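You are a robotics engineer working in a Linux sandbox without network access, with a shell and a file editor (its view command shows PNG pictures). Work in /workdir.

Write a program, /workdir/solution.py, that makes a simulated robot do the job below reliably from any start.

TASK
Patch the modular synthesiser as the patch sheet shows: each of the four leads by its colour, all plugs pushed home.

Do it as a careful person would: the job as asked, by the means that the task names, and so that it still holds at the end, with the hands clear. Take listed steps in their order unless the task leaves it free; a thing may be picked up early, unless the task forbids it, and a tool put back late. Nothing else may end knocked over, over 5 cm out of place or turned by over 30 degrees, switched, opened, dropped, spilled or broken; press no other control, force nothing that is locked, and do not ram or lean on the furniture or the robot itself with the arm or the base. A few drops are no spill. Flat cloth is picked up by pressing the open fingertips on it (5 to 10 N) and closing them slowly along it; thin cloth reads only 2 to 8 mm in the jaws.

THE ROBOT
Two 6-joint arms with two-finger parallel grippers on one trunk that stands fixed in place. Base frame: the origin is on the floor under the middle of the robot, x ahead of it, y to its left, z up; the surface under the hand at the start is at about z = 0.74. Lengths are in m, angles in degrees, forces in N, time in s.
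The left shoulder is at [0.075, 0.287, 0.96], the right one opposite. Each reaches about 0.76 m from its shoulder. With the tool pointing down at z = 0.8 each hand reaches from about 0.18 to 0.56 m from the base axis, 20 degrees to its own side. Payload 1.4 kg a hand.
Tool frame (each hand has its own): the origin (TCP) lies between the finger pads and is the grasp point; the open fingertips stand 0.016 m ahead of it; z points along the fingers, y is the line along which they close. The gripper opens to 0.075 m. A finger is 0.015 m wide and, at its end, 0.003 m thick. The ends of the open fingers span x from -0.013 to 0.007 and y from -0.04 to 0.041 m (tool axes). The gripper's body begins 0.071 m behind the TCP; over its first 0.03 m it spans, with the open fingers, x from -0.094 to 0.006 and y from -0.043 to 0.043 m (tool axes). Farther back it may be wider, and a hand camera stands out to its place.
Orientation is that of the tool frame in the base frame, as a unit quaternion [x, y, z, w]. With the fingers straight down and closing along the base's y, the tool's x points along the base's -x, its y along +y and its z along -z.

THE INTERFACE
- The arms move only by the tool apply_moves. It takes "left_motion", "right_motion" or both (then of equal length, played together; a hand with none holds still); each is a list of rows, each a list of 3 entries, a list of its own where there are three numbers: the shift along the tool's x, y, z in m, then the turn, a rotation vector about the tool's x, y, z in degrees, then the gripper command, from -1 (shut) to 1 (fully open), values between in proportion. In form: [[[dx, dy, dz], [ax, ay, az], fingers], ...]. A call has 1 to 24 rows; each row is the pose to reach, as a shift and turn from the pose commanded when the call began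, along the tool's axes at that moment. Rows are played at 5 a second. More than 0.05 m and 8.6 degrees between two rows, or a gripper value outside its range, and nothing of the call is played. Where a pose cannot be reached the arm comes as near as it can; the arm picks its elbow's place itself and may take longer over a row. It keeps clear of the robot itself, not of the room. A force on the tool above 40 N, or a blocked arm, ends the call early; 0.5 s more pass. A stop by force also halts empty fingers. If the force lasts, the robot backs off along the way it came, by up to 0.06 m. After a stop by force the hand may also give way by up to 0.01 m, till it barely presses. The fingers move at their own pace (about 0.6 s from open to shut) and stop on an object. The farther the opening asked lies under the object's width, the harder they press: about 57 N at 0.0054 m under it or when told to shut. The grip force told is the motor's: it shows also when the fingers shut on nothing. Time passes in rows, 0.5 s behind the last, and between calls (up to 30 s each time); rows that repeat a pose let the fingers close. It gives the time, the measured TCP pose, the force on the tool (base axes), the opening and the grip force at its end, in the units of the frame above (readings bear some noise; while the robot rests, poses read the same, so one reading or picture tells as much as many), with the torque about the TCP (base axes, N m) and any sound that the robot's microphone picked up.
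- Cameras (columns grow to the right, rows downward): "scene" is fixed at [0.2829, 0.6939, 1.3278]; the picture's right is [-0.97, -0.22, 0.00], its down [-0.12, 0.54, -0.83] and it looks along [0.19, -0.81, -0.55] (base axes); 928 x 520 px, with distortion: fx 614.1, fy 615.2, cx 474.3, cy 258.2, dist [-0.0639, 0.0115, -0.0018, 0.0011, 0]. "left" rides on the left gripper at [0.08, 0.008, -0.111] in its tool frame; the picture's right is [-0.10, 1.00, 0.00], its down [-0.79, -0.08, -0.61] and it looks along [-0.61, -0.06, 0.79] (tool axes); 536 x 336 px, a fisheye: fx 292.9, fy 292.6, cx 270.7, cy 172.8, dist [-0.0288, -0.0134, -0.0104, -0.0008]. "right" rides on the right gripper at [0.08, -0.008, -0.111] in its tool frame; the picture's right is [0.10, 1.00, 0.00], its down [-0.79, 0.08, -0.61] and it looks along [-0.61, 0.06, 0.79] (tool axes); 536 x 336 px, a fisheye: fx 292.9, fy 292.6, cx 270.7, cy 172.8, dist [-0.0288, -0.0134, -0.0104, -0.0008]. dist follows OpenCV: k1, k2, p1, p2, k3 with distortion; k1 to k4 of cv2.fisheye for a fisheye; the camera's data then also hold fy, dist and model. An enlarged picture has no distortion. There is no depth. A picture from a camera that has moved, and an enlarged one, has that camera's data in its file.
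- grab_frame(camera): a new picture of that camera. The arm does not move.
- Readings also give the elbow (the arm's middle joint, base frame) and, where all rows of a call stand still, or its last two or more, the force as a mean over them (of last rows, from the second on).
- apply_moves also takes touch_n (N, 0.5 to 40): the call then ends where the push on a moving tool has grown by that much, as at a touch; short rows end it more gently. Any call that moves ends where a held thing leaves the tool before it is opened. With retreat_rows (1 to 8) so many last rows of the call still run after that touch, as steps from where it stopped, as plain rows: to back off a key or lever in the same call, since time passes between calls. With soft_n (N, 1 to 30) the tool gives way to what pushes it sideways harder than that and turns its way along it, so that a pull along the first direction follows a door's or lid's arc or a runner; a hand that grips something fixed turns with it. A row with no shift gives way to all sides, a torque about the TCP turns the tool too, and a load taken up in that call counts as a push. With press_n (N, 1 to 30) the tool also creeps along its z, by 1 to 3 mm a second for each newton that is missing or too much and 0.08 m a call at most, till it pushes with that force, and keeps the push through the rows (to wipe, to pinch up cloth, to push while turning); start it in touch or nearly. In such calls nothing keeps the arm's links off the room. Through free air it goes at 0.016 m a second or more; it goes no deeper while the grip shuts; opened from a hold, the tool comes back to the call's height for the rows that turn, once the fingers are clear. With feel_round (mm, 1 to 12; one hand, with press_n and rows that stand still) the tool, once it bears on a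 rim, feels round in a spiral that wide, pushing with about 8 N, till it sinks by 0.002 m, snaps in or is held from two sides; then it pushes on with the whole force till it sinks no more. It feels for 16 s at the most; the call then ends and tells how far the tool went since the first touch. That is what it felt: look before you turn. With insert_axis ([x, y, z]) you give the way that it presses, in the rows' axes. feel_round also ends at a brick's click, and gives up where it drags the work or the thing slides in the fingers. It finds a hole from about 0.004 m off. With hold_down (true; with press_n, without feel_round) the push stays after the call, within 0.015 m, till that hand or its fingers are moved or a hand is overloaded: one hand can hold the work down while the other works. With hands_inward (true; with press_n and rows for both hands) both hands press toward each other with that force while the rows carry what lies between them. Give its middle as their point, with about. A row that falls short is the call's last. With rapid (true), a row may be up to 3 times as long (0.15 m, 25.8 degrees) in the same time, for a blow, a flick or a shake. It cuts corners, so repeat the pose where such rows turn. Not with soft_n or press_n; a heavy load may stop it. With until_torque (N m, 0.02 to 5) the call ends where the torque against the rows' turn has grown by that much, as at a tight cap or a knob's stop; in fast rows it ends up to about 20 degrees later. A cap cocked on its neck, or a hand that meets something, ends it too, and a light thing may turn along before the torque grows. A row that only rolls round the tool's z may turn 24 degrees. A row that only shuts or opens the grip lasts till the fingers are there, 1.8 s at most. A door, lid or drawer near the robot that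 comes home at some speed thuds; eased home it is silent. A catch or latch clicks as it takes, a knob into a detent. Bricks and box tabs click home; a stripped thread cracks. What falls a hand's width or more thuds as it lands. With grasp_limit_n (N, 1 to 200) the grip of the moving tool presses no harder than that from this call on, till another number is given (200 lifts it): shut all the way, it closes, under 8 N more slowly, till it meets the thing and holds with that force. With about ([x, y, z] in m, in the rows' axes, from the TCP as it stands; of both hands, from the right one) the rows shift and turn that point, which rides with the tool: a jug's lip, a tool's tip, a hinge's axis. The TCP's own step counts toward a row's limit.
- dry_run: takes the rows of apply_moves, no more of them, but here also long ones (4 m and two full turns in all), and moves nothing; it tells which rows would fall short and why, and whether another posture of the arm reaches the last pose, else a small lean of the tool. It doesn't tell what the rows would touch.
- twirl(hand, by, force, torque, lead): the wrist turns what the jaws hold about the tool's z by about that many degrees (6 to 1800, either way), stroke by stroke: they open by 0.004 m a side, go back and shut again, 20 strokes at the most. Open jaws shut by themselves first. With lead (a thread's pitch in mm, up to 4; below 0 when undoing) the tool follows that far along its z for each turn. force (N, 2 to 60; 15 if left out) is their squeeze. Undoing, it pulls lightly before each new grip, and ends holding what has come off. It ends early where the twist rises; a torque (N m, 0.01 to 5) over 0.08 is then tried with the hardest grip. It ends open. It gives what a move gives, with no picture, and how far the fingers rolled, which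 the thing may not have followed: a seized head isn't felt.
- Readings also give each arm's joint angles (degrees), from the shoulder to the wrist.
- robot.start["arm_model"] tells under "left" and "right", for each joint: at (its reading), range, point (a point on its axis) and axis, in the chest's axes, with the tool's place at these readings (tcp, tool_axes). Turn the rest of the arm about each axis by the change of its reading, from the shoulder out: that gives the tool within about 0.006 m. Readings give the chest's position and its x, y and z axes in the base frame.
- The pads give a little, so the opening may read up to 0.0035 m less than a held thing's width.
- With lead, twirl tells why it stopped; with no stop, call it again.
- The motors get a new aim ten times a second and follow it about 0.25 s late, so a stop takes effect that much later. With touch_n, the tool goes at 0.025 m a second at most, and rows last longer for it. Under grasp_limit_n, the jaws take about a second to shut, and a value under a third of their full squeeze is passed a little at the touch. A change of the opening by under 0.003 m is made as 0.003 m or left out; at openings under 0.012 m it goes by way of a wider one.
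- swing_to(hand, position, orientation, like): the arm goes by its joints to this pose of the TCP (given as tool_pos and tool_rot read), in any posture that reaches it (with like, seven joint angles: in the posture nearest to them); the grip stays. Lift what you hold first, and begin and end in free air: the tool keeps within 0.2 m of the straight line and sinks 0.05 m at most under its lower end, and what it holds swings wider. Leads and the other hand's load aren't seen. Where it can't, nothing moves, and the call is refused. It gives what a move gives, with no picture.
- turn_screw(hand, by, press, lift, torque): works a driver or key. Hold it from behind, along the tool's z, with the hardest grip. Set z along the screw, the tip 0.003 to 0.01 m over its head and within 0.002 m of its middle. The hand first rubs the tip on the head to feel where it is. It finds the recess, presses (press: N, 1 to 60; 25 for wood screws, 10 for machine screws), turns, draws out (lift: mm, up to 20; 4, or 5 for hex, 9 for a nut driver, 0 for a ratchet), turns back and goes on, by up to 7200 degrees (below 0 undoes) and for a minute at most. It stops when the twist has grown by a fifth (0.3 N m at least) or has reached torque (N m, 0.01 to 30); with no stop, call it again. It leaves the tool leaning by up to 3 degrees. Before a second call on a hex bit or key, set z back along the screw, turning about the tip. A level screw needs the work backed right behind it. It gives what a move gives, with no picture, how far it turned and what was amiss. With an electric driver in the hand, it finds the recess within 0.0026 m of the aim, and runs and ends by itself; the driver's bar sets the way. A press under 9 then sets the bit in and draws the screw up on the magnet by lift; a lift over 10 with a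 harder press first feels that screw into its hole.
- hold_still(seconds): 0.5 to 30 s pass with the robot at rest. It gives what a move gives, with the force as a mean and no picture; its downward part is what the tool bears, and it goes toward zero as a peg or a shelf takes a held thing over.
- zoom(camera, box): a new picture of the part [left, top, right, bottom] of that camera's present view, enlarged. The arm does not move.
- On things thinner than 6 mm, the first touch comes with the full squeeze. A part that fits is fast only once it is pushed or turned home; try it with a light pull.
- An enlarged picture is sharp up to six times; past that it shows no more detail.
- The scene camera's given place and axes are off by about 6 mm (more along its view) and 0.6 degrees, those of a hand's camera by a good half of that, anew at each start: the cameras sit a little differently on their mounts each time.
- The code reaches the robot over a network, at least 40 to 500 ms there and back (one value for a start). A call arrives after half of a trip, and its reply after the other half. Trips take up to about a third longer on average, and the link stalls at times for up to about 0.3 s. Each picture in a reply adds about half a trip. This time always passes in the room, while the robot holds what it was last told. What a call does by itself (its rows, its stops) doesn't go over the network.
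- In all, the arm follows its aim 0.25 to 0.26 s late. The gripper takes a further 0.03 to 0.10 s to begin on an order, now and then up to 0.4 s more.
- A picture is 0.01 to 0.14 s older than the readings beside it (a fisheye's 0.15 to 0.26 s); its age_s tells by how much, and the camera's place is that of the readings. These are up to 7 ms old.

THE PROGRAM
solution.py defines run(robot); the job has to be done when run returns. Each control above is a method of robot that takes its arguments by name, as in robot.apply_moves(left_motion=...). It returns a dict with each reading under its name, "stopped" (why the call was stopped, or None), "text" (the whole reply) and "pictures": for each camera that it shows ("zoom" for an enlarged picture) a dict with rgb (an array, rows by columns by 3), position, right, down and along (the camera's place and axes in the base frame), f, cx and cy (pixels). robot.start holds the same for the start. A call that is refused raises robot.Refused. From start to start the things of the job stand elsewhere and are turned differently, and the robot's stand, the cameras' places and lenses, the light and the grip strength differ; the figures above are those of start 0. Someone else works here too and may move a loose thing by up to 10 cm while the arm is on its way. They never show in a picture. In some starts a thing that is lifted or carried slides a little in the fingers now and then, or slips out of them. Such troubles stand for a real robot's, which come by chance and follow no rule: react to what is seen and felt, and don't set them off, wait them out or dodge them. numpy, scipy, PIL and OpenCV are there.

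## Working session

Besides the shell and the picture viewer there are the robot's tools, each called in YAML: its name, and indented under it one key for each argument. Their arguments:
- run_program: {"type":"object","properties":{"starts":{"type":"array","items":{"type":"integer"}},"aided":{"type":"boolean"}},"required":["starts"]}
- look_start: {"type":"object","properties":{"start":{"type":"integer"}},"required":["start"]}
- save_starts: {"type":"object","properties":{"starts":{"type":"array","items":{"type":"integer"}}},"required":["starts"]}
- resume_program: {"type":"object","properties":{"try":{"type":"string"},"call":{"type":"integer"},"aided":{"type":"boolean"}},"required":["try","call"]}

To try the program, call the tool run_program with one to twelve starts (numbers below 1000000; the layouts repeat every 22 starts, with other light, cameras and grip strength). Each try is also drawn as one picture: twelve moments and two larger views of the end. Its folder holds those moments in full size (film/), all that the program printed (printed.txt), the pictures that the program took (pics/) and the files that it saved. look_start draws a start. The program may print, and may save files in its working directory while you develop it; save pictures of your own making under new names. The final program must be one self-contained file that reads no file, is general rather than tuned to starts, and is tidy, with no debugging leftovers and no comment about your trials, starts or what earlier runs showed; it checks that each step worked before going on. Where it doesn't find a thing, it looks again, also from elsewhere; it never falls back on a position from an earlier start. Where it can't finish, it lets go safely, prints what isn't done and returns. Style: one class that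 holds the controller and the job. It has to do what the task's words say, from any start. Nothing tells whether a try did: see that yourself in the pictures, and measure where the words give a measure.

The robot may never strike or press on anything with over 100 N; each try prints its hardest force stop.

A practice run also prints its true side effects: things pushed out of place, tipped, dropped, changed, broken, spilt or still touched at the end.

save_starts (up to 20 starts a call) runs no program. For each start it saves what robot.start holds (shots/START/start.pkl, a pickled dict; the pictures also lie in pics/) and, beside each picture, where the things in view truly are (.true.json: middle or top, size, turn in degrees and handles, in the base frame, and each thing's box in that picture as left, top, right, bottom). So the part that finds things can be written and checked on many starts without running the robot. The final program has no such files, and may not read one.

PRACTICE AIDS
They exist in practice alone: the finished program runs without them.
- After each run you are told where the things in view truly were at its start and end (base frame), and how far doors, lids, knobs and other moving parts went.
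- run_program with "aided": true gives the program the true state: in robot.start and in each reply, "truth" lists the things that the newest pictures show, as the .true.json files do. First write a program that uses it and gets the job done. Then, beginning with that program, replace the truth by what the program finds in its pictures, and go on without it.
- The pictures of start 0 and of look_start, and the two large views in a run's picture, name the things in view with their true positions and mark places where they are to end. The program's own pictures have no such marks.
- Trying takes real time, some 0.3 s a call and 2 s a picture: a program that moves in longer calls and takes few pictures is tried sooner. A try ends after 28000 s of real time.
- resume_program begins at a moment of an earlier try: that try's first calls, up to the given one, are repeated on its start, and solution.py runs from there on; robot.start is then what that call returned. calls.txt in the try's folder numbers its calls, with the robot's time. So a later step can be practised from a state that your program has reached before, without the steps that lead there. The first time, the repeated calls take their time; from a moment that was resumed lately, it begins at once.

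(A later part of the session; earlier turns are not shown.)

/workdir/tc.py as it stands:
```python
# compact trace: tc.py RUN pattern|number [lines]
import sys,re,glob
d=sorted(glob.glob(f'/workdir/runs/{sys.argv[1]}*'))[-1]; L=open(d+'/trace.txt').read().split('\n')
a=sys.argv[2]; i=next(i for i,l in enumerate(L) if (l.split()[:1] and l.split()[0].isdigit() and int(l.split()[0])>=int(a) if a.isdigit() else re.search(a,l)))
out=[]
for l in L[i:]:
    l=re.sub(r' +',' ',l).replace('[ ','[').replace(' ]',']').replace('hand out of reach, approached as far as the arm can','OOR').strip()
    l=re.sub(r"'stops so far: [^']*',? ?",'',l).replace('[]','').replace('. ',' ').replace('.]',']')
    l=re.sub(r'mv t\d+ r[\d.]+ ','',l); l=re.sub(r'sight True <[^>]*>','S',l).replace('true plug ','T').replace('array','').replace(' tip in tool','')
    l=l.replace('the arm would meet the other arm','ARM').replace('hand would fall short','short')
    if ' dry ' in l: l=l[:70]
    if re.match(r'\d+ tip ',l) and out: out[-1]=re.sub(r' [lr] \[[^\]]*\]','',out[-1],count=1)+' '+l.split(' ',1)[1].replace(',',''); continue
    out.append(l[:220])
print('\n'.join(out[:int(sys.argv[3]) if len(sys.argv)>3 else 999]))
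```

run_program:
  starts: [249,260,255,243,247,248,252,254,256,259]
  aided: true

```text
start 249: the program ran to its end; ended at 984 s after 707 calls; force stops 0; side effects: none; picture: runs/041_start249/film.png
truly, at the start (base frame, m): red synthesiser lead middle [0.381, 0.129, 0.743]; red patch plug middle [0.32, 0.199, 0.745], turned -126.0 degrees; red patch plug middle [0.293, 0.165, 0.745], turned -126.0 degrees; yellow synthesiser lead middle [0.453, -0.03, 0.743]; yellow patch plug middle [0.357, -0.047, 0.745], turned -62.0 degrees; yellow patch plug middle [0.401, -0.12, 0.745], turned -47.0 degrees; green synthesiser lead middle [0.484, 0.203, 0.743]; green patch plug middle [0.419, 0.27, 0.745], turned -122.0 degrees; green patch plug middle [0.396, 0.233, 0.745], turned -122.0 degrees; blue synthesiser lead middle [0.469, 0.007, 0.744]; blue patch plug middle [0.412, 0.076, 0.745], turned -126.0 degrees; blue patch plug middle [0.378, 0.045, 0.746], turned -123.0 degrees; oscillator knob middle [0.583, 0.19, 0.805], turned to 0.0 degrees (shut -135.0, open 135.0); filter knob middle [0.582, 0.13, 0.805], turned to 0.0 degrees (shut -135.0, open 135.0); wave knob middle [0.582, 0.07, 0.805], turned to 0.0 degrees (shut -135.0, open 135.0); modular synthesiser middle [0.559, 0.07, 0.771], turned -91.0 degrees
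truly, at the end (base frame, m): red synthesiser lead middle [0.559, 0.166, 0.892]; red patch plug middle [0.545, 0.146, 0.808], turned 179.0 degrees; red patch plug middle [0.545, 0.206, 0.808], turned -113.0 degrees; yellow synthesiser lead middle [0.55, 0.125, 0.887]; yellow patch plug middle [0.543, 0.086, 0.808], turned -31.0 degrees; yellow patch plug middle [0.511, 0.132, 0.808], turned 4.0 degrees; green synthesiser lead middle [0.524, -0.007, 0.894]; green patch plug middle [0.541, -0.004, 0.808], turned -53.0 degrees; green patch plug middle [0.508, -0.048, 0.808], turned 165.0 degrees; blue synthesiser lead middle [0.549, 0.034, 0.879]; blue patch plug middle [0.544, 0.116, 0.808], turned 106.0 degrees; blue patch plug middle [0.541, -0.034, 0.808], turned -125.0 degrees; oscillator knob middle [0.579, 0.19, 0.805], turned to -0.0 degrees (shut -135.0, open 135.0); filter knob middle [0.578, 0.13, 0.805], turned to -0.0 degrees (shut -135.0, open 135.0); wave knob middle [0.577, 0.07, 0.805], turned to -0.0 degrees (shut -135.0, open 135.0); modular synthesiser middle [0.555, 0.071, 0.77], turned -91.0 degrees
truly, parts that move: oscillator knob turns from -135 (shut) to 135 (open) degrees: 0 at the start, 0 to 0 on the way, -0 at the end; filter knob turns from -135 (shut) to 135 (open) degrees: 0 at the start, 0 to 0 on the way, -0 at the end; wave knob turns from -135 (shut) to 135 (open) degrees: 0 at the start, 0 to 0 on the way, -0 at the end; amplifier knob turns from -135 (shut) to 135 (open) degrees: 0 at the start, 0 to 0 on the way, -0 at the end; envelope knob turns from -135 (shut) to 135 (open) degrees: 0 at the start, 0 to 0 on the way, -0 at the end
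Trouble with the blue lead: the lead is caught under the synthesiser.
calls 707 real 2536

start 260: the program ran to its end; ended at 869 s after 638 calls; force stops 0; side effects: none; picture: runs/041_start260/film.png
truly, at the start (base frame, m): red synthesiser lead middle [0.47, 0.147, 0.742]; red patch plug middle [0.381, 0.118, 0.745], turned -59.0 degrees; red patch plug middle [0.404, 0.079, 0.746], turned -57.0 degrees; yellow synthesiser lead middle [0.347, -0.202, 0.743]; yellow patch plug middle [0.255, -0.18, 0.745], turned -90.0 degrees; yellow patch plug middle [0.255, -0.224, 0.745], turned -90.0 degrees; green synthesiser lead middle [0.449, 0.205, 0.745]; green patch plug middle [0.391, 0.28, 0.745], turned -128.0 degrees; green patch plug middle [0.363, 0.243, 0.745], turned -128.0 degrees; blue synthesiser lead middle [0.429, -0.127, 0.743]; blue patch plug middle [0.354, -0.072, 0.745], turned -113.0 degrees; blue patch plug middle [0.337, -0.112, 0.745], turned -113.0 degrees; oscillator knob middle [0.54, 0.113, 0.805], turned to 0.0 degrees (shut -135.0, open 135.0); filter knob middle [0.54, 0.053, 0.805], turned to -0.0 degrees (shut -135.0, open 135.0); amplifier knob middle [0.543, -0.127, 0.805], turned to -0.0 degrees (shut -135.0, open 135.0); envelope knob middle [0.542, -0.067, 0.805], turned to -0.0 degrees (shut -135.0, open 135.0)
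truly, at the end (base frame, m): red synthesiser lead middle [0.553, 0.088, 0.853]; red patch plug middle [0.505, 0.069, 0.808], turned 174.0 degrees; red patch plug middle [0.505, 0.129, 0.808], turned -34.0 degrees; yellow synthesiser lead middle [0.507, 0.04, 0.89]; yellow patch plug middle [0.506, 0.009, 0.808], turned -62.0 degrees; yellow patch plug middle [0.473, 0.053, 0.808], turned 1.0 degrees; green synthesiser lead middle [0.488, -0.081, 0.892]; green patch plug middle [0.506, -0.081, 0.808], turned -52.0 degrees; green patch plug middle [0.474, -0.126, 0.808], turned 147.0 degrees; blue synthesiser lead middle [0.513, -0.044, 0.885]; blue patch plug middle [0.506, 0.039, 0.808], turned 46.0 degrees; blue patch plug middle [0.506, -0.111, 0.808], turned -130.0 degrees; amplifier knob middle [0.54, -0.126, 0.805], turned to 0.0 degrees (shut -135.0, open 135.0); oscillator knob middle [0.539, 0.114, 0.805], turned to 0.0 degrees (shut -135.0, open 135.0); envelope knob middle [0.54, -0.066, 0.805], turned to 0.0 degrees (shut -135.0, open 135.0); filter knob middle [0.539, 0.054, 0.805], turned to 0.0 degrees (shut -135.0, open 135.0)
truly, parts that move: oscillator knob turns from -135 (shut) to 135 (open) degrees: 0 at the start, 0 to 0 on the way, 0 at the end; filter knob turns from -135 (shut) to 135 (open) degrees: -0 at the start, -0 to -0 on the way, 0 at the end; amplifier knob turns from -135 (shut) to 135 (open) degrees: -0 at the start, -0 to -0 on the way, 0 at the end; envelope knob turns from -135 (shut) to 135 (open) degrees: -0 at the start, -0 to -0 on the way, 0 at the end; wave knob turns from -135 (shut) to 135 (open) degrees: -0 at the start, -0 to -0 on the way, 0 at the end
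calls 638 real 2235

start 255: the program ran to its end; ended at 1090 s after 687 calls; force stops 0; side effects: none; picture: runs/041_start255/film.png
truly, at the start (base frame, m): red synthesiser lead middle [0.456, 0.112, 0.743]; red patch plug middle [0.366, 0.14, 0.745], turned -94.0 degrees; red patch plug middle [0.363, 0.096, 0.745], turned -94.0 degrees; yellow synthesiser lead middle [0.514, -0.3, 0.743]; yellow patch plug middle [0.42, -0.3, 0.745], turned -77.0 degrees; yellow patch plug middle [0.43, -0.342, 0.745], turned -77.0 degrees; green synthesiser lead middle [0.484, 0.191, 0.742]; green patch plug middle [0.428, 0.235, 0.745], turned -104.0 degrees; green patch plug middle [0.417, 0.192, 0.745], turned -104.0 degrees; blue synthesiser lead middle [0.463, -0.117, 0.743]; blue patch plug middle [0.372, -0.096, 0.745], turned -90.0 degrees; blue patch plug middle [0.372, -0.14, 0.745], turned -90.0 degrees; oscillator knob middle [0.571, 0.157, 0.805], turned to 0.0 degrees (shut -135.0, open 135.0); filter knob middle [0.571, 0.097, 0.805], turned to 0.0 degrees (shut -135.0, open 135.0); wave knob middle [0.571, 0.037, 0.805], turned to 0.0 degrees (shut -135.0, open 135.0); modular synthesiser middle [0.549, 0.037, 0.77], turned -90.0 degrees
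truly, at the end (base frame, m): red synthesiser lead middle [0.581, 0.156, 0.847]; red patch plug middle [0.537, 0.172, 0.808], turned -40.0 degrees; red patch plug middle [0.537, 0.112, 0.808], turned 77.0 degrees; yellow synthesiser lead middle [0.541, 0.09, 0.889]; yellow patch plug middle [0.537, 0.052, 0.808], turned -38.0 degrees; yellow patch plug middle [0.504, 0.097, 0.808], turned -1.0 degrees; green synthesiser lead middle [0.518, -0.073, 0.855]; green patch plug middle [0.503, -0.083, 0.808], turned 178.0 degrees; green patch plug middle [0.536, -0.038, 0.808], turned -72.0 degrees; blue synthesiser lead middle [0.532, 0.0, 0.877]; blue patch plug middle [0.537, 0.082, 0.808], turned 81.0 degrees; blue patch plug middle [0.537, -0.068, 0.808], turned -128.0 degrees; oscillator knob middle [0.571, 0.157, 0.805], turned to 0.0 degrees (shut -135.0, open 135.0); amplifier knob middle [0.571, -0.083, 0.805], turned to 0.0 degrees (shut -135.0, open 135.0); filter knob middle [0.571, 0.097, 0.805], turned to 0.0 degrees (shut -135.0, open 135.0); wave knob middle [0.571, 0.037, 0.805], turned to 0.0 degrees (shut -135.0, open 135.0)
truly, parts that move: oscillator knob turns from -135 (shut) to 135 (open) degrees: 0 at the start, 0 to 0 on the way, 0 at the end; filter knob turns from -135 (shut) to 135 (open) degrees: 0 at the start, 0 to 0 on the way, 0 at the end; wave knob turns from -135 (shut) to 135 (open) degrees: 0 at the start, 0 to 0 on the way, 0 at the end; amplifier knob turns from -135 (shut) to 135 (open) degrees: 0 at the start, 0 to 0 on the way, 0 at the end; envelope knob turns from -135 (shut) to 135 (open) degrees: 0 at the start, 0 to 0 on the way, 0 at the end
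calls 687 real 2728

start 243: the program ran to its end; ended at 1052 s after 767 calls; force stops 0; side effects: none; picture: runs/041_start243/film.png
truly, at the start (base frame, m): red synthesiser lead middle [0.458, 0.053, 0.743]; red patch plug middle [0.364, 0.055, 0.745], turned -78.0 degrees; red patch plug middle [0.374, 0.012, 0.745], turned -78.0 degrees; yellow synthesiser lead middle [0.352, -0.289, 0.743]; yellow patch plug middle [0.286, -0.221, 0.745], turned -122.0 degrees; yellow patch plug middle [0.263, -0.259, 0.745], turned -122.0 degrees; green synthesiser lead middle [0.399, 0.166, 0.743]; green patch plug middle [0.311, 0.199, 0.745], turned -97.0 degrees; green patch plug middle [0.306, 0.155, 0.745], turned -97.0 degrees; blue synthesiser lead middle [0.432, -0.147, 0.743]; blue patch plug middle [0.339, -0.134, 0.745], turned -85.0 degrees; blue patch plug middle [0.343, -0.178, 0.745], turned -85.0 degrees; amplifier knob middle [0.567, -0.176, 0.805], turned to 0.0 degrees (shut -135.0, open 135.0); envelope knob middle [0.56, -0.117, 0.805], turned to 0.0 degrees (shut -135.0, open 135.0); wave knob middle [0.553, -0.057, 0.805], turned to 0.0 degrees (shut -135.0, open 135.0); modular synthesiser middle [0.532, -0.06, 0.77], turned -83.0 degrees
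truly, at the end (base frame, m): red synthesiser lead middle [0.507, 0.027, 0.878]; red patch plug middle [0.506, 0.015, 0.808], turned -165.0 degrees; red patch plug middle [0.5, 0.075, 0.808], turned 176.0 degrees; yellow synthesiser lead middle [0.512, -0.013, 0.889]; yellow patch plug middle [0.512, -0.044, 0.808], turned -60.0 degrees; yellow patch plug middle [0.475, -0.003, 0.808], turned 8.0 degrees; green synthesiser lead middle [0.546, -0.162, 0.873]; green patch plug middle [0.521, -0.134, 0.808], turned -109.0 degrees; green patch plug middle [0.492, -0.182, 0.808], turned 40.0 degrees; blue synthesiser lead middle [0.547, -0.089, 0.864]; blue patch plug middle [0.524, -0.164, 0.808], turned 86.0 degrees; blue patch plug middle [0.509, -0.015, 0.808], turned -86.0 degrees; amplifier knob middle [0.559, -0.175, 0.805], turned to 0.0 degrees (shut -135.0, open 135.0); envelope knob middle [0.553, -0.116, 0.805], turned to 0.0 degrees (shut -135.0, open 135.0); oscillator knob middle [0.535, 0.064, 0.805], turned to 0.0 degrees (shut -135.0, open 135.0); wave knob middle [0.547, -0.056, 0.805], turned to 0.0 degrees (shut -135.0, open 135.0)
truly, parts that move: amplifier knob turns from -135 (shut) to 135 (open) degrees: 0 at the start, 0 to 0 on the way, 0 at the end; envelope knob turns from -135 (shut) to 135 (open) degrees: 0 at the start, 0 to 0 on the way, 0 at the end; wave knob turns from -135 (shut) to 135 (open) degrees: 0 at the start, 0 to 0 on the way, 0 at the end; oscillator knob turns from -135 (shut) to 135 (open) degrees: 0 at the start, 0 to 0 on the way, 0 at the end; filter knob turns from -135 (shut) to 135 (open) degrees: 0 at the start, 0 to 0 on the way, 0 at the end
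calls 767 real 2761

start 247: the program ran to its end; ended at 738 s after 490 calls; force stops 0; side effects: none; picture: runs/041_start247/film.png
truly, at the start (base frame, m): red synthesiser lead middle [0.408, 0.205, 0.743]; red patch plug middle [0.314, 0.199, 0.745], turned -73.0 degrees; red patch plug middle [0.327, 0.157, 0.745], turned -73.0 degrees; yellow synthesiser lead middle [0.446, -0.12, 0.743]; yellow patch plug middle [0.355, -0.096, 0.745], turned -91.0 degrees; yellow patch plug middle [0.354, -0.14, 0.745], turned -91.0 degrees; green synthesiser lead middle [0.442, 0.314, 0.743]; green patch plug middle [0.374, 0.38, 0.745], turned -120.0 degrees; green patch plug middle [0.352, 0.342, 0.745], turned -120.0 degrees; blue synthesiser lead middle [0.441, 0.066, 0.743]; blue patch plug middle [0.348, 0.076, 0.745], turned -83.0 degrees; blue patch plug middle [0.353, 0.033, 0.745], turned -83.0 degrees; oscillator knob middle [0.593, 0.248, 0.805], turned to -0.0 degrees (shut -135.0, open 135.0); filter knob middle [0.59, 0.188, 0.805], turned to -0.0 degrees (shut -135.0, open 135.0); wave knob middle [0.587, 0.129, 0.805], turned to -0.0 degrees (shut -135.0, open 135.0); modular synthesiser middle [0.565, 0.13, 0.77], turned -93.0 degrees
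truly, at the end (base frame, m): red synthesiser lead middle [0.597, 0.247, 0.845]; red patch plug middle [0.56, 0.265, 0.808], turned -92.0 degrees; red patch plug middle [0.557, 0.205, 0.808], turned 157.0 degrees; yellow synthesiser lead middle [0.554, 0.177, 0.891]; yellow patch plug middle [0.554, 0.145, 0.808], turned -60.0 degrees; yellow patch plug middle [0.523, 0.192, 0.808], turned 10.0 degrees; green synthesiser lead middle [0.553, 0.025, 0.888]; green patch plug middle [0.515, 0.012, 0.808], turned 180.0 degrees; green patch plug middle [0.55, 0.055, 0.808], turned -117.0 degrees; blue synthesiser lead middle [0.589, 0.095, 0.849]; blue patch plug middle [0.548, 0.025, 0.808], turned -176.0 degrees; blue patch plug middle [0.556, 0.175, 0.808], turned -49.0 degrees; oscillator knob middle [0.593, 0.248, 0.805], turned to -0.0 degrees (shut -135.0, open 135.0); filter knob middle [0.59, 0.188, 0.805], turned to -0.0 degrees (shut -135.0, open 135.0); wave knob middle [0.587, 0.129, 0.805], turned to -0.0 degrees (shut -135.0, open 135.0); modular synthesiser middle [0.565, 0.13, 0.77], turned -93.0 degrees
truly, parts that move: oscillator knob turns from -135 (shut) to 135 (open) degrees: -0 at the start, -0 to -0 on the way, -0 at the end; filter knob turns from -135 (shut) to 135 (open) degrees: -0 at the start, -0 to -0 on the way, -0 at the end; wave knob turns from -135 (shut) to 135 (open) degrees: -0 at the start, -0 to -0 on the way, -0 at the end; envelope knob turns from -135 (shut) to 135 (open) degrees: -0 at the start, -0 to -0 on the way, -0 at the end; amplifier knob turns from -135 (shut) to 135 (open) degrees: -0 at the start, -0 to -0 on the way, -0 at the end
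calls 490 real 1736

start 248: the program ran to its end; ended at 660 s after 552 calls; force stops 0; side effects: none; picture: runs/041_start248/film.png
truly, at the start (base frame, m): red synthesiser lead middle [0.48, 0.154, 0.743]; red patch plug middle [0.387, 0.171, 0.745], turned -58.0 degrees; red patch plug middle [0.41, 0.134, 0.745], turned -58.0 degrees; yellow synthesiser lead middle [0.418, -0.131, 0.743]; yellow patch plug middle [0.324, -0.12, 0.745], turned -83.0 degrees; yellow patch plug middle [0.33, -0.164, 0.745], turned -83.0 degrees; green synthesiser lead middle [0.405, 0.313, 0.743]; green patch plug middle [0.312, 0.298, 0.745], turned -67.0 degrees; green patch plug middle [0.33, 0.258, 0.745], turned -67.0 degrees; blue synthesiser lead middle [0.466, -0.038, 0.743]; blue patch plug middle [0.382, 0.002, 0.745], turned -102.0 degrees; blue patch plug middle [0.373, -0.041, 0.745], turned -102.0 degrees; amplifier knob middle [0.579, -0.071, 0.805], turned to 0.0 degrees (shut -135.0, open 135.0); envelope knob middle [0.574, -0.011, 0.805], turned to 0.0 degrees (shut -135.0, open 135.0); oscillator knob middle [0.561, 0.168, 0.805], turned to 0.0 degrees (shut -135.0, open 135.0); filter knob middle [0.565, 0.108, 0.805], turned to 0.0 degrees (shut -135.0, open 135.0)
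truly, at the end (base frame, m): red synthesiser lead middle [0.561, 0.179, 0.862]; red patch plug middle [0.53, 0.121, 0.808], turned 99.0 degrees; red patch plug middle [0.525, 0.181, 0.808], turned 50.0 degrees; yellow synthesiser lead middle [0.533, 0.092, 0.89]; yellow patch plug middle [0.534, 0.061, 0.808], turned -58.0 degrees; yellow patch plug middle [0.498, 0.104, 0.808], turned 5.0 degrees; green synthesiser lead middle [0.539, -0.058, 0.891]; green patch plug middle [0.511, -0.076, 0.808], turned 178.0 degrees; green patch plug middle [0.541, -0.029, 0.808], turned -109.0 degrees; blue synthesiser lead middle [0.577, 0.027, 0.848]; blue patch plug middle [0.543, -0.059, 0.808], turned -101.0 degrees; blue patch plug middle [0.532, 0.091, 0.808], turned 28.0 degrees; oscillator knob middle [0.56, 0.168, 0.805], turned to 0.0 degrees (shut -135.0, open 135.0); filter knob middle [0.565, 0.108, 0.805], turned to 0.0 degrees (shut -135.0, open 135.0); amplifier knob middle [0.578, -0.071, 0.805], turned to 0.0 degrees (shut -135.0, open 135.0); wave knob middle [0.569, 0.049, 0.805], turned to 0.0 degrees (shut -135.0, open 135.0)
truly, parts that move: amplifier knob turns from -135 (shut) to 135 (open) degrees: 0 at the start, 0 to 0 on the way, 0 at the end; envelope knob turns from -135 (shut) to 135 (open) degrees: 0 at the start, 0 to 0 on the way, 0 at the end; oscillator knob turns from -135 (shut) to 135 (open) degrees: 0 at the start, 0 to 0 on the way, 0 at the end; filter knob turns from -135 (shut) to 135 (open) degrees: 0 at the start, 0 to 0 on the way, 0 at the end; wave knob turns from -135 (shut) to 135 (open) degrees: 0 at the start, 0 to 0 on the way, 0 at the end
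calls 552 real 1746

start 252: the program ran to its end; ended at 690 s after 535 calls; force stops 0; side effects: none; picture: runs/041_start252/film.png
truly, at the start (base frame, m): red synthesiser lead middle [0.512, 0.12, 0.743]; red patch plug middle [0.419, 0.134, 0.745], turned -85.0 degrees; red patch plug middle [0.422, 0.094, 0.745], turned -89.0 degrees; yellow synthesiser lead middle [0.443, -0.056, 0.743]; yellow patch plug middle [0.348, -0.06, 0.745], turned -74.0 degrees; yellow patch plug middle [0.36, -0.102, 0.745], turned -74.0 degrees; green synthesiser lead middle [0.396, 0.276, 0.743]; green patch plug middle [0.302, 0.273, 0.745], turned -74.0 degrees; green patch plug middle [0.314, 0.23, 0.745], turned -74.0 degrees; blue synthesiser lead middle [0.389, 0.054, 0.743]; blue patch plug middle [0.3, 0.081, 0.745], turned -94.0 degrees; blue patch plug middle [0.297, 0.038, 0.745], turned -93.0 degrees; oscillator knob middle [0.573, 0.217, 0.805], turned to -0.0 degrees (shut -135.0, open 135.0); filter knob middle [0.577, 0.157, 0.805], turned to -0.0 degrees (shut -135.0, open 135.0); amplifier knob middle [0.587, -0.022, 0.805], turned to -0.0 degrees (shut -135.0, open 135.0); envelope knob middle [0.583, 0.038, 0.805], turned to -0.0 degrees (shut -135.0, open 135.0)
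truly, at the end (base frame, m): red synthesiser lead middle [0.525, 0.212, 0.857]; red patch plug middle [0.537, 0.23, 0.808], turned -38.0 degrees; red patch plug middle [0.541, 0.17, 0.808], turned 26.0 degrees; yellow synthesiser lead middle [0.55, 0.15, 0.886]; yellow patch plug middle [0.544, 0.11, 0.808], turned -37.0 degrees; yellow patch plug middle [0.509, 0.153, 0.808], turned 4.0 degrees; green synthesiser lead middle [0.572, -0.012, 0.859]; green patch plug middle [0.55, 0.021, 0.808], turned -112.0 degrees; green patch plug middle [0.52, -0.026, 0.808], turned 133.0 degrees; blue synthesiser lead middle [0.569, 0.065, 0.881]; blue patch plug middle [0.552, -0.009, 0.808], turned -178.0 degrees; blue patch plug middle [0.543, 0.14, 0.808], turned -115.0 degrees; oscillator knob middle [0.572, 0.217, 0.805], turned to -0.0 degrees (shut -135.0, open 135.0); filter knob middle [0.576, 0.157, 0.805], turned to -0.0 degrees (shut -135.0, open 135.0); wave knob middle [0.579, 0.097, 0.805], turned to -0.0 degrees (shut -135.0, open 135.0); modular synthesiser middle [0.557, 0.096, 0.77], turned -87.0 degrees
truly, parts that move: oscillator knob turns from -135 (shut) to 135 (open) degrees: -0 at the start, -0 to -0 on the way, -0 at the end; filter knob turns from -135 (shut) to 135 (open) degrees: -0 at the start, -0 to -0 on the way, -0 at the end; amplifier knob turns from -135 (shut) to 135 (open) degrees: -0 at the start, -0 to -0 on the way, -0 at the end; envelope knob turns from -135 (shut) to 135 (open) degrees: -0 at the start, -0 to -0 on the way, -0 at the end; wave knob turns from -135 (shut) to 135 (open) degrees: -0 at the start, -0 to -0 on the way, -0 at the end
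calls 535 real 1929

start 254: the program ran to its end; ended at 758 s after 670 calls; force stops 0; side effects: none; picture: runs/041_start254/film.png
truly, at the start (base frame, m): red synthesiser lead middle [0.492, 0.181, 0.743]; red patch plug middle [0.409, 0.226, 0.745], turned -107.0 degrees; red patch plug middle [0.398, 0.184, 0.745], turned -105.0 degrees; yellow synthesiser lead middle [0.437, -0.179, 0.743]; yellow patch plug middle [0.356, -0.13, 0.745], turned -108.0 degrees; yellow patch plug middle [0.343, -0.172, 0.745], turned -108.0 degrees; green synthesiser lead middle [0.52, 0.259, 0.743]; green patch plug middle [0.453, 0.321, 0.745], turned -125.0 degrees; green patch plug middle [0.427, 0.285, 0.745], turned -125.0 degrees; blue synthesiser lead middle [0.391, 0.02, 0.743]; blue patch plug middle [0.312, 0.071, 0.745], turned -110.0 degrees; blue patch plug middle [0.298, 0.03, 0.745], turned -110.0 degrees; oscillator knob middle [0.595, 0.195, 0.805], turned to -0.0 degrees (shut -135.0, open 135.0); filter knob middle [0.592, 0.135, 0.805], turned to -0.0 degrees (shut -135.0, open 135.0); wave knob middle [0.589, 0.076, 0.805], turned to -0.0 degrees (shut -135.0, open 135.0); modular synthesiser middle [0.567, 0.077, 0.77], turned -93.0 degrees
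truly, at the end (base frame, m): red synthesiser lead middle [0.566, 0.195, 0.895]; red patch plug middle [0.562, 0.212, 0.808], turned -38.0 degrees; red patch plug middle [0.559, 0.152, 0.808], turned 169.0 degrees; yellow synthesiser lead middle [0.557, 0.123, 0.891]; yellow patch plug middle [0.556, 0.092, 0.808], turned -65.0 degrees; yellow patch plug middle [0.526, 0.138, 0.808], turned 5.0 degrees; green synthesiser lead middle [0.554, -0.041, 0.883]; green patch plug middle [0.517, -0.041, 0.808], turned -135.0 degrees; green patch plug middle [0.553, 0.002, 0.808], turned 134.0 degrees; blue synthesiser lead middle [0.551, 0.054, 0.886]; blue patch plug middle [0.558, 0.122, 0.808], turned -57.0 degrees; blue patch plug middle [0.551, -0.028, 0.808], turned 153.0 degrees; oscillator knob middle [0.595, 0.195, 0.805], turned to 0.0 degrees (shut -135.0, open 135.0); filter knob middle [0.593, 0.135, 0.805], turned to 0.0 degrees (shut -135.0, open 135.0); wave knob middle [0.59, 0.075, 0.805], turned to 0.0 degrees (shut -135.0, open 135.0); modular synthesiser middle [0.568, 0.076, 0.77], turned -93.0 degrees
truly, parts that move: oscillator knob turns from -135 (shut) to 135 (open) degrees: -0 at the start, -0 to -0 on the way, 0 at the end; filter knob turns from -135 (shut) to 135 (open) degrees: -0 at the start, -0 to -0 on the way, 0 at the end; wave knob turns from -135 (shut) to 135 (open) degrees: -0 at the start, -0 to -0 on the way, 0 at the end; amplifier knob turns from -135 (shut) to 135 (open) degrees: -0 at the start, -0 to -0 on the way, 0 at the end; envelope knob turns from -135 (shut) to 135 (open) degrees: -0 at the start, -0 to -0 on the way, 0 at the end
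calls 670 real 2046

start 256: the program ran to its end; ended at 592 s after 512 calls; force stops 0; side effects: none; picture: runs/041_start256/film.png
truly, at the start (base frame, m): red synthesiser lead middle [0.482, 0.02, 0.742]; red patch plug middle [0.398, 0.062, 0.745], turned -103.0 degrees; red patch plug middle [0.388, 0.019, 0.745], turned -103.0 degrees; yellow synthesiser lead middle [0.377, -0.285, 0.743]; yellow patch plug middle [0.29, -0.251, 0.745], turned -98.0 degrees; yellow patch plug middle [0.283, -0.294, 0.745], turned -98.0 degrees; green synthesiser lead middle [0.388, 0.121, 0.743]; green patch plug middle [0.331, 0.196, 0.745], turned -129.0 degrees; green patch plug middle [0.304, 0.162, 0.745], turned -129.0 degrees; blue synthesiser lead middle [0.422, -0.144, 0.743]; blue patch plug middle [0.328, -0.138, 0.745], turned -80.0 degrees; blue patch plug middle [0.336, -0.182, 0.745], turned -80.0 degrees; amplifier knob middle [0.54, -0.192, 0.805], turned to -0.0 degrees (shut -135.0, open 135.0); envelope knob middle [0.541, -0.132, 0.805], turned to -0.0 degrees (shut -135.0, open 135.0); wave knob middle [0.543, -0.073, 0.805], turned to -0.0 degrees (shut -135.0, open 135.0); modular synthesiser middle [0.521, -0.072, 0.77], turned -91.0 degrees
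truly, at the end (base frame, m): red synthesiser lead middle [0.558, 0.031, 0.865]; red patch plug middle [0.51, 0.003, 0.808], turned -138.0 degrees; red patch plug middle [0.512, 0.063, 0.808], turned -44.0 degrees; yellow synthesiser lead middle [0.513, -0.021, 0.889]; yellow patch plug middle [0.509, -0.057, 0.808], turned 26.0 degrees; yellow patch plug middle [0.477, -0.011, 0.808], turned -4.0 degrees; green synthesiser lead middle [0.499, -0.176, 0.892]; green patch plug middle [0.473, -0.191, 0.808], turned 162.0 degrees; green patch plug middle [0.507, -0.147, 0.808], turned -109.0 degrees; blue synthesiser lead middle [0.548, -0.1, 0.849]; blue patch plug middle [0.506, -0.177, 0.808], turned -140.0 degrees; blue patch plug middle [0.51, -0.027, 0.808], turned -27.0 degrees; amplifier knob middle [0.54, -0.192, 0.805], turned to 0.0 degrees (shut -135.0, open 135.0); envelope knob middle [0.541, -0.132, 0.805], turned to 0.0 degrees (shut -135.0, open 135.0); wave knob middle [0.543, -0.073, 0.805], turned to 0.0 degrees (shut -135.0, open 135.0); modular synthesiser middle [0.521, -0.072, 0.77], turned -91.0 degrees
truly, parts that move: amplifier knob turns from -135 (shut) to 135 (open) degrees: -0 at the start, -0 to -0 on the way, 0 at the end; envelope knob turns from -135 (shut) to 135 (open) degrees: -0 at the start, -0 to -0 on the way, 0 at the end; wave knob turns from -135 (shut) to 135 (open) degrees: -0 at the start, -0 to -0 on the way, 0 at the end; oscillator knob turns from -135 (shut) to 135 (open) degrees: -0 at the start, -0 to -0 on the way, 0 at the end; filter knob turns from -135 (shut) to 135 (open) degrees: -0 at the start, -0 to -0 on the way, 0 at the end
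calls 512 real 1711

start 259: the program ran to its end; ended at 1165 s after 1082 calls; force stops 0; side effects: none; picture: runs/041_start259/film.png
truly, at the start (base frame, m): red synthesiser lead middle [0.4, -0.034, 0.743]; red patch plug middle [0.313, 0.002, 0.745], turned -99.0 degrees; red patch plug middle [0.307, -0.042, 0.745], turned -99.0 degrees; yellow synthesiser lead middle [0.418, -0.269, 0.743]; yellow patch plug middle [0.334, -0.226, 0.745], turned -104.0 degrees; yellow patch plug middle [0.324, -0.268, 0.745], turned -104.0 degrees; green synthesiser lead middle [0.331, 0.064, 0.743]; green patch plug middle [0.241, 0.093, 0.745], turned -94.0 degrees; green patch plug middle [0.238, 0.049, 0.745], turned -94.0 degrees; blue synthesiser lead middle [0.473, -0.179, 0.743]; blue patch plug middle [0.395, -0.135, 0.745], turned -114.0 degrees; blue patch plug middle [0.377, -0.175, 0.745], turned -114.0 degrees; amplifier knob middle [0.541, -0.207, 0.805], turned to 0.0 degrees (shut -135.0, open 135.0); envelope knob middle [0.548, -0.147, 0.805], turned to 0.0 degrees (shut -135.0, open 135.0); oscillator knob middle [0.566, 0.032, 0.805], turned to 0.0 degrees (shut -135.0, open 135.0); filter knob middle [0.56, -0.028, 0.805], turned to 0.0 degrees (shut -135.0, open 135.0)
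truly, at the end (base frame, m): red synthesiser lead middle [0.577, 0.011, 0.865]; red patch plug middle [0.535, 0.051, 0.808], turned 135.0 degrees; red patch plug middle [0.529, -0.009, 0.808], turned -80.0 degrees; yellow synthesiser lead middle [0.529, -0.037, 0.889]; yellow patch plug middle [0.522, -0.068, 0.808], turned -70.0 degrees; yellow patch plug middle [0.495, -0.02, 0.808], turned -7.0 degrees; green synthesiser lead middle [0.503, -0.186, 0.892]; green patch plug middle [0.475, -0.199, 0.808], turned 167.0 degrees; green patch plug middle [0.512, -0.158, 0.808], turned -121.0 degrees; blue synthesiser lead middle [0.523, -0.109, 0.868]; blue patch plug middle [0.526, -0.039, 0.808], turned -100.0 degrees; blue patch plug middle [0.509, -0.188, 0.808], turned 131.0 degrees; amplifier knob middle [0.541, -0.206, 0.805], turned to -0.0 degrees (shut -135.0, open 135.0); envelope knob middle [0.548, -0.147, 0.805], turned to -0.0 degrees (shut -135.0, open 135.0); wave knob middle [0.554, -0.087, 0.805], turned to -0.0 degrees (shut -135.0, open 135.0); modular synthesiser middle [0.533, -0.085, 0.77], turned -96.0 degrees
truly, parts that move: amplifier knob turns from -135 (shut) to 135 (open) degrees: 0 at the start, 0 to 0 on the way, -0 at the end; envelope knob turns from -135 (shut) to 135 (open) degrees: 0 at the start, 0 to 0 on the way, -0 at the end; oscillator knob turns from -135 (shut) to 135 (open) degrees: 0 at the start, 0 to 0 on the way, -0 at the end; filter knob turns from -135 (shut) to 135 (open) degrees: 0 at the start, 0 to 0 on the way, -0 at the end; wave knob turns from -135 (shut) to 135 (open) degrees: 0 at the start, 0 to 0 on the way, -0 at the end
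Trouble with the blue lead: the left hand did not get where it was sent.
Trouble with the blue lead: the left hand did not get where it was sent.
Trouble with the blue lead: the left hand did not get where it was sent.
Trouble with the blue lead: the left hand did not get where it was sent.
Trouble with the blue lead: the left hand did not get where it was sent.
Trouble with the blue lead: the left hand did not get where it was sent.
Trouble with the blue lead: the left hand did not get where it was sent.
Trouble with the blue lead: the left hand did not get where it was sent.
Trouble with the yellow lead: no yellow plug is to be seen on the table.
Trouble with the yellow lead: no yellow plug is to be seen on the table.
Trouble with the yellow lead: no yellow plug is to be seen on the table.
Trouble with the yellow lead: no yellow plug is to be seen on the table.
Trouble with the yellow lead: no yellow plug is to be seen on the table.
Trouble with the yellow lead: no yellow plug is to be seen on the table.
Trouble with the yellow lead: no yellow plug is to be seen on the table.
Trouble with the yellow lead: no yellow plug is to be seen on the table.
Trouble with the green lead: no green plug is to be seen on the table.
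Trouble with the green lead: no green plug is to be seen on the table.
Trouble with the green lead: no green plug is to be seen on the table.
Trouble with the green lead: no green plug is to be seen on the table.
Trouble with the green lead: no green plug is to be seen on the table.
Trouble with the green lead: no green plug is to be seen on the table.
Trouble with the green lead: no green plug is to be seen on the table.
Trouble with the green lead: no green plug is to be seen on the table.
Trouble with the blue lead: the right hand did not get where it was sent.
calls 1082 real 2665
```

```bash
cd /workdir && python sm.py 041 | cut -c1-200 | grep -v "no yellow plug\|no green plug" | grep "start\|!\|SNAG\|?@\|NO\|STOP\|h[2-9]"
```

```text
041_start243
 R@20 lC UNHOOK@40 SNAG@65 SNAG@74 UNHOOK@74 cr cl | r@179 t0 h1 e0 n3 ok . g-0.0 | l@203 t0 h1 e0 n3 ok . g-0.0 LAY 
 B@230 rB cl cr | l@330 t0 h3 e-3 STOP@442  n- NO LEAN!@449  LEAN!@452 cl  t0 h5 e0 n2 ok . g-0.1 | r@531 t1 h1 e0 n3 ok . g-0.0 LAY 
041_start247
041_start248
041_start249
 B@132 lB SNAG@158 LAY  [162 hoist RuntimeError('the lead is caught under the synthesiser')] 
 B@164 rC! rC UNHOOK@200 cl cr  LEAN!@286  LEAN!@289 cr | l@315 t0 h1 e0 n3 ok . g-0.0 | r@349 t1 h1 e0 n1 ok . g-0.0 LAY 
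041_start252
041_start254
 G@423 lB cr cl  LEAN!@524  LEAN!@527 cl  LEAN!@577  LEAN!@580 cl | l@606 t1 h1 e0 n1 ok . g-0.1 | r@634 t0 h1 e0 n7 ok . g0.0 LAY 
041_start255
 R@20 lB cr cl  LEAN!@95  LEAN!@98 cr | r@125 t1 h1 e0 n14 ok . g0.0 | l@162 t0 h1 e0 n7 ok . g-0.1 LAY 
041_start256
041_start259
 R@20 rB cl | r@73 t0 h1 e0 n10 ok . g-0.1 | l@106 t1 h1 e0 STOP@136  n15 ok . g-0.1 LAY 
 B@143 rB SNAG@170 UNHOOK@170 cl  [233 take_end RuntimeError('the left hand did not get where it was sent')] 
 B@259  [261 take_end RuntimeError('the left hand did not get where it was sent')] LAY  STOP@268 
 B@639  STOP@640  STOP@643  STOP@646  STOP@649  STOP@652  STOP@655  STOP@658  [662 pick_up RuntimeError('the right hand did not get where it was sent')] 
041_start260
```

```bash
cd /workdir && n=$(grep -m1 "did not get where" runs/041_start259*/trace.txt | awk '{print $1}'); echo $n; python tc.py 041_start259 $((n-14)) 48 | cut -c1-260
```

```text
233
219 hanging <[403.8 4.7 866.4] h-13> lean [5.1 -1.2] err [-8.3 -0.5 -2.7] true tilt 14
221 5 l [308.6 55.4 957.2] [-23.3 60.2 -10.4] F[1.1 -0.5 -0.6] w74.5 g0 
222 hanging <[399.4 19.5 870.7] h-44> lean [10 -9.7] err [-11.9 12.8 1.4] true tilt 14
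222 < locate_hanging [[_,<[396.7 -0.6 866.2] h5>],[_,<[403.8 4.7 866.4] h-13>],[_,<[399.4 19.5 870.7] h-44>]]
223 > close_in left [[_,<[396.7 -0.6 866.2] h5>],[_,<[403.8 4.7 866.4] h-13>],[_,<[399.4 19.5 870.7] h-44>]] [-10000 27000]
224 7 l [356.8 4.8 909.9] [-11.3 53.2 0.3] F[-1.5 1.3 0.9] w49.6 g0 
225 4 l [377.8 -0.8 905.9] [-12 53.8 1.1] F[-0.2 -0.2 0.6] w39.6 g0 
226 hanging <[399.8 18.5 869.5] h-54> lean [6.6 -8.9] err [-12 11.9 0.3] true tilt 14
227 4 l [396.2 -5.5 906.7] [-11.6 54.6 0.7] F[-0.5 0.1 -0.8] w29.5 g0 
228 hanging <[399.8 18.6 869.7] h-51> lean [7.4 -9.1] err [-11.9 12 0.5] true tilt 14
229 2 l [399.4 -4.6 902.9] [-12.1 54.1 1.6] F[-0.2 1.1 0.7] w17.5 g0 
229 > shut_on left <[399.3 19.1 869.5] h-44>
230 4 l [399.9 -5.1 903.3] [-12.5 54.1 1.5] F[0.2 -0.6 1.4] w9.6 g52 
231 inspect True grip [10.5 -0 -4.6] axis 27.3 -0.1
231 < shut_on True
231 < close_in True
231 > take_end right
232 19 l [398.1 5.2 909.2] [-14 53.6 0.1] F[0.9 -1.3 -0.1] w9.6 g52 r [359.7 15 1124.4] [-40.2 7.3 30.6] F[-1.9 -0.4 -0.6] w9.2 g52 ['left OOR: row 4 (row 4: ARM; short by 0.009 m and 2.0 degrees)', 'right OOR: row 4 (ro
233 11 l [398.1 5.2 909.2] [-14 53.6 0.1] F[-0.3 -0.7 -0.2] w9.6 g52 r [359.7 15.1 1124.6] [-40.4 7.3 30.7] F[-0.1 0.1 -0.4] w9.2 g52 ['left OOR: row 1 (row 1: ARM; short by 0.009 m and 1.0 degrees)', 'right OOR: row 1 (
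233 ! take_end RuntimeError('the left hand did not get where it was sent')
233 ! take_lead RuntimeError('the left hand did not get where it was sent')
233 > back_off
234 2 l [398.1 5.2 909.2] [-14 53.6 0.1] F[0.1 -0.5 1.2] w9.6 g52 
235 2 r [359.7 15.1 1124.6] [-40.4 7.3 30.7] F[-0.1 0 0.5] w9.2 g52 
235 > take_lead 1
235 > take_end right
236 15 l [398.1 5.3 909.2] [-14 53.6 0.1] F[-0.1 -1.2 -0.6] w9.6 g52 r [359.7 15.1 1124.6] [-40.4 7.3 30.7] F[-0.2 0.3 0.1] w9.2 g52 ['left OOR: row 1 (row 1: ARM; short by 0.006 m and 1.0 degrees)', 'right OOR: row 1 (r
237 11 l [398.1 5.3 909.2] [-14 53.6 0.1] F[0.8 -0.6 -0.3] w9.6 g52 r [359.7 15.1 1124.6] [-40.3 7.5 30.8] F[0.1 -0.6 -0.1] w9.2 g52 ['left OOR: row 1 (row 1: ARM; short by 0.009 m and 1.0 degrees)', 'right OOR: row 1 (r
237 ! take_end RuntimeError('the left hand did not get where it was sent')
237 ! take_lead RuntimeError('the left hand did not get where it was sent')
237 > back_off
238 2 l [398.3 5.6 909.1] [-14 53.6 0.1] F[0.5 -0.8 -0.1] w9.6 g52 
239 2 r [359.7 15.1 1124.7] [-40.3 7.5 30.8] F[-0.5 0.4 -0.4] w9.2 g52 
239 > take_lead 2
239 > take_end right
240 15 l [398.3 5.7 909] [-14 53.6 0.1] F[0.7 -1.3 0] w9.6 g52 r [359.5 14.6 1124.9] [-39.7 7.7 30.6] F[-2 -1.4 -1.1] w9.2 g52 ['left OOR: row 1 (row 1: ARM; short by 0.006 m and 1.0 degrees)', 'right OOR: row 1 (row 1: 
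241 11 l [398.3 5.7 909] [-14 53.6 0.1] F[-0.3 0 -0.5] w9.6 g52 r [359.5 14.5 1125.1] [-39.8 7.8 30.6] F[0 -0.7 -0.8] w9.2 g52 ['left OOR: row 1 (row 1: ARM; short by 0.009 m and 1.0 degrees)', 'right OOR: row 1 (row 1: 
241 ! take_end RuntimeError('the left hand did not get where it was sent')
241 ! take_lead RuntimeError('the left hand did not get where it was sent')
241 > back_off
242 2 l [398.3 5.7 909] [-14 53.6 0.1] F[0.3 -0.6 -0.4] w9.6 g52 
243 2 r [359.6 14.5 1125.2] [-39.8 7.8 30.6] F[-0.8 -1.5 -1.2] w9.2 g52 
243 > take_lead 3
243 > take_end right
244 15 l [398.4 5.8 908.9] [-14 53.6 0.1] F[0.4 0 0.6] w9.6 g52 r [359.6 14.5 1125.2] [-39.8 7.8 30.6] F[-1.6 -1.2 -0.2] w9.2 g52 ['left OOR: row 1 (row 1: ARM; short by 0.006 m and 1.0 degrees)', 'right OOR: row 1 (row 
245 11 l [398.4 5.8 908.9] [-14 53.6 0.1] F[0.3 -1.1 -0.3] w9.6 g52 r [359.6 14.5 1125.2] [-39.8 7.7 30.7] F[-1 0.1 -1.3] w9.2 g52 ['left OOR: row 1 (row 1: ARM; short by 0.009 m and 1.0 degrees)', 'right OOR: row 1 (row
245 ! take_end RuntimeError('the left hand did not get where it was sent')
245 ! take_lead RuntimeError('the left hand did not get where it was sent')
```

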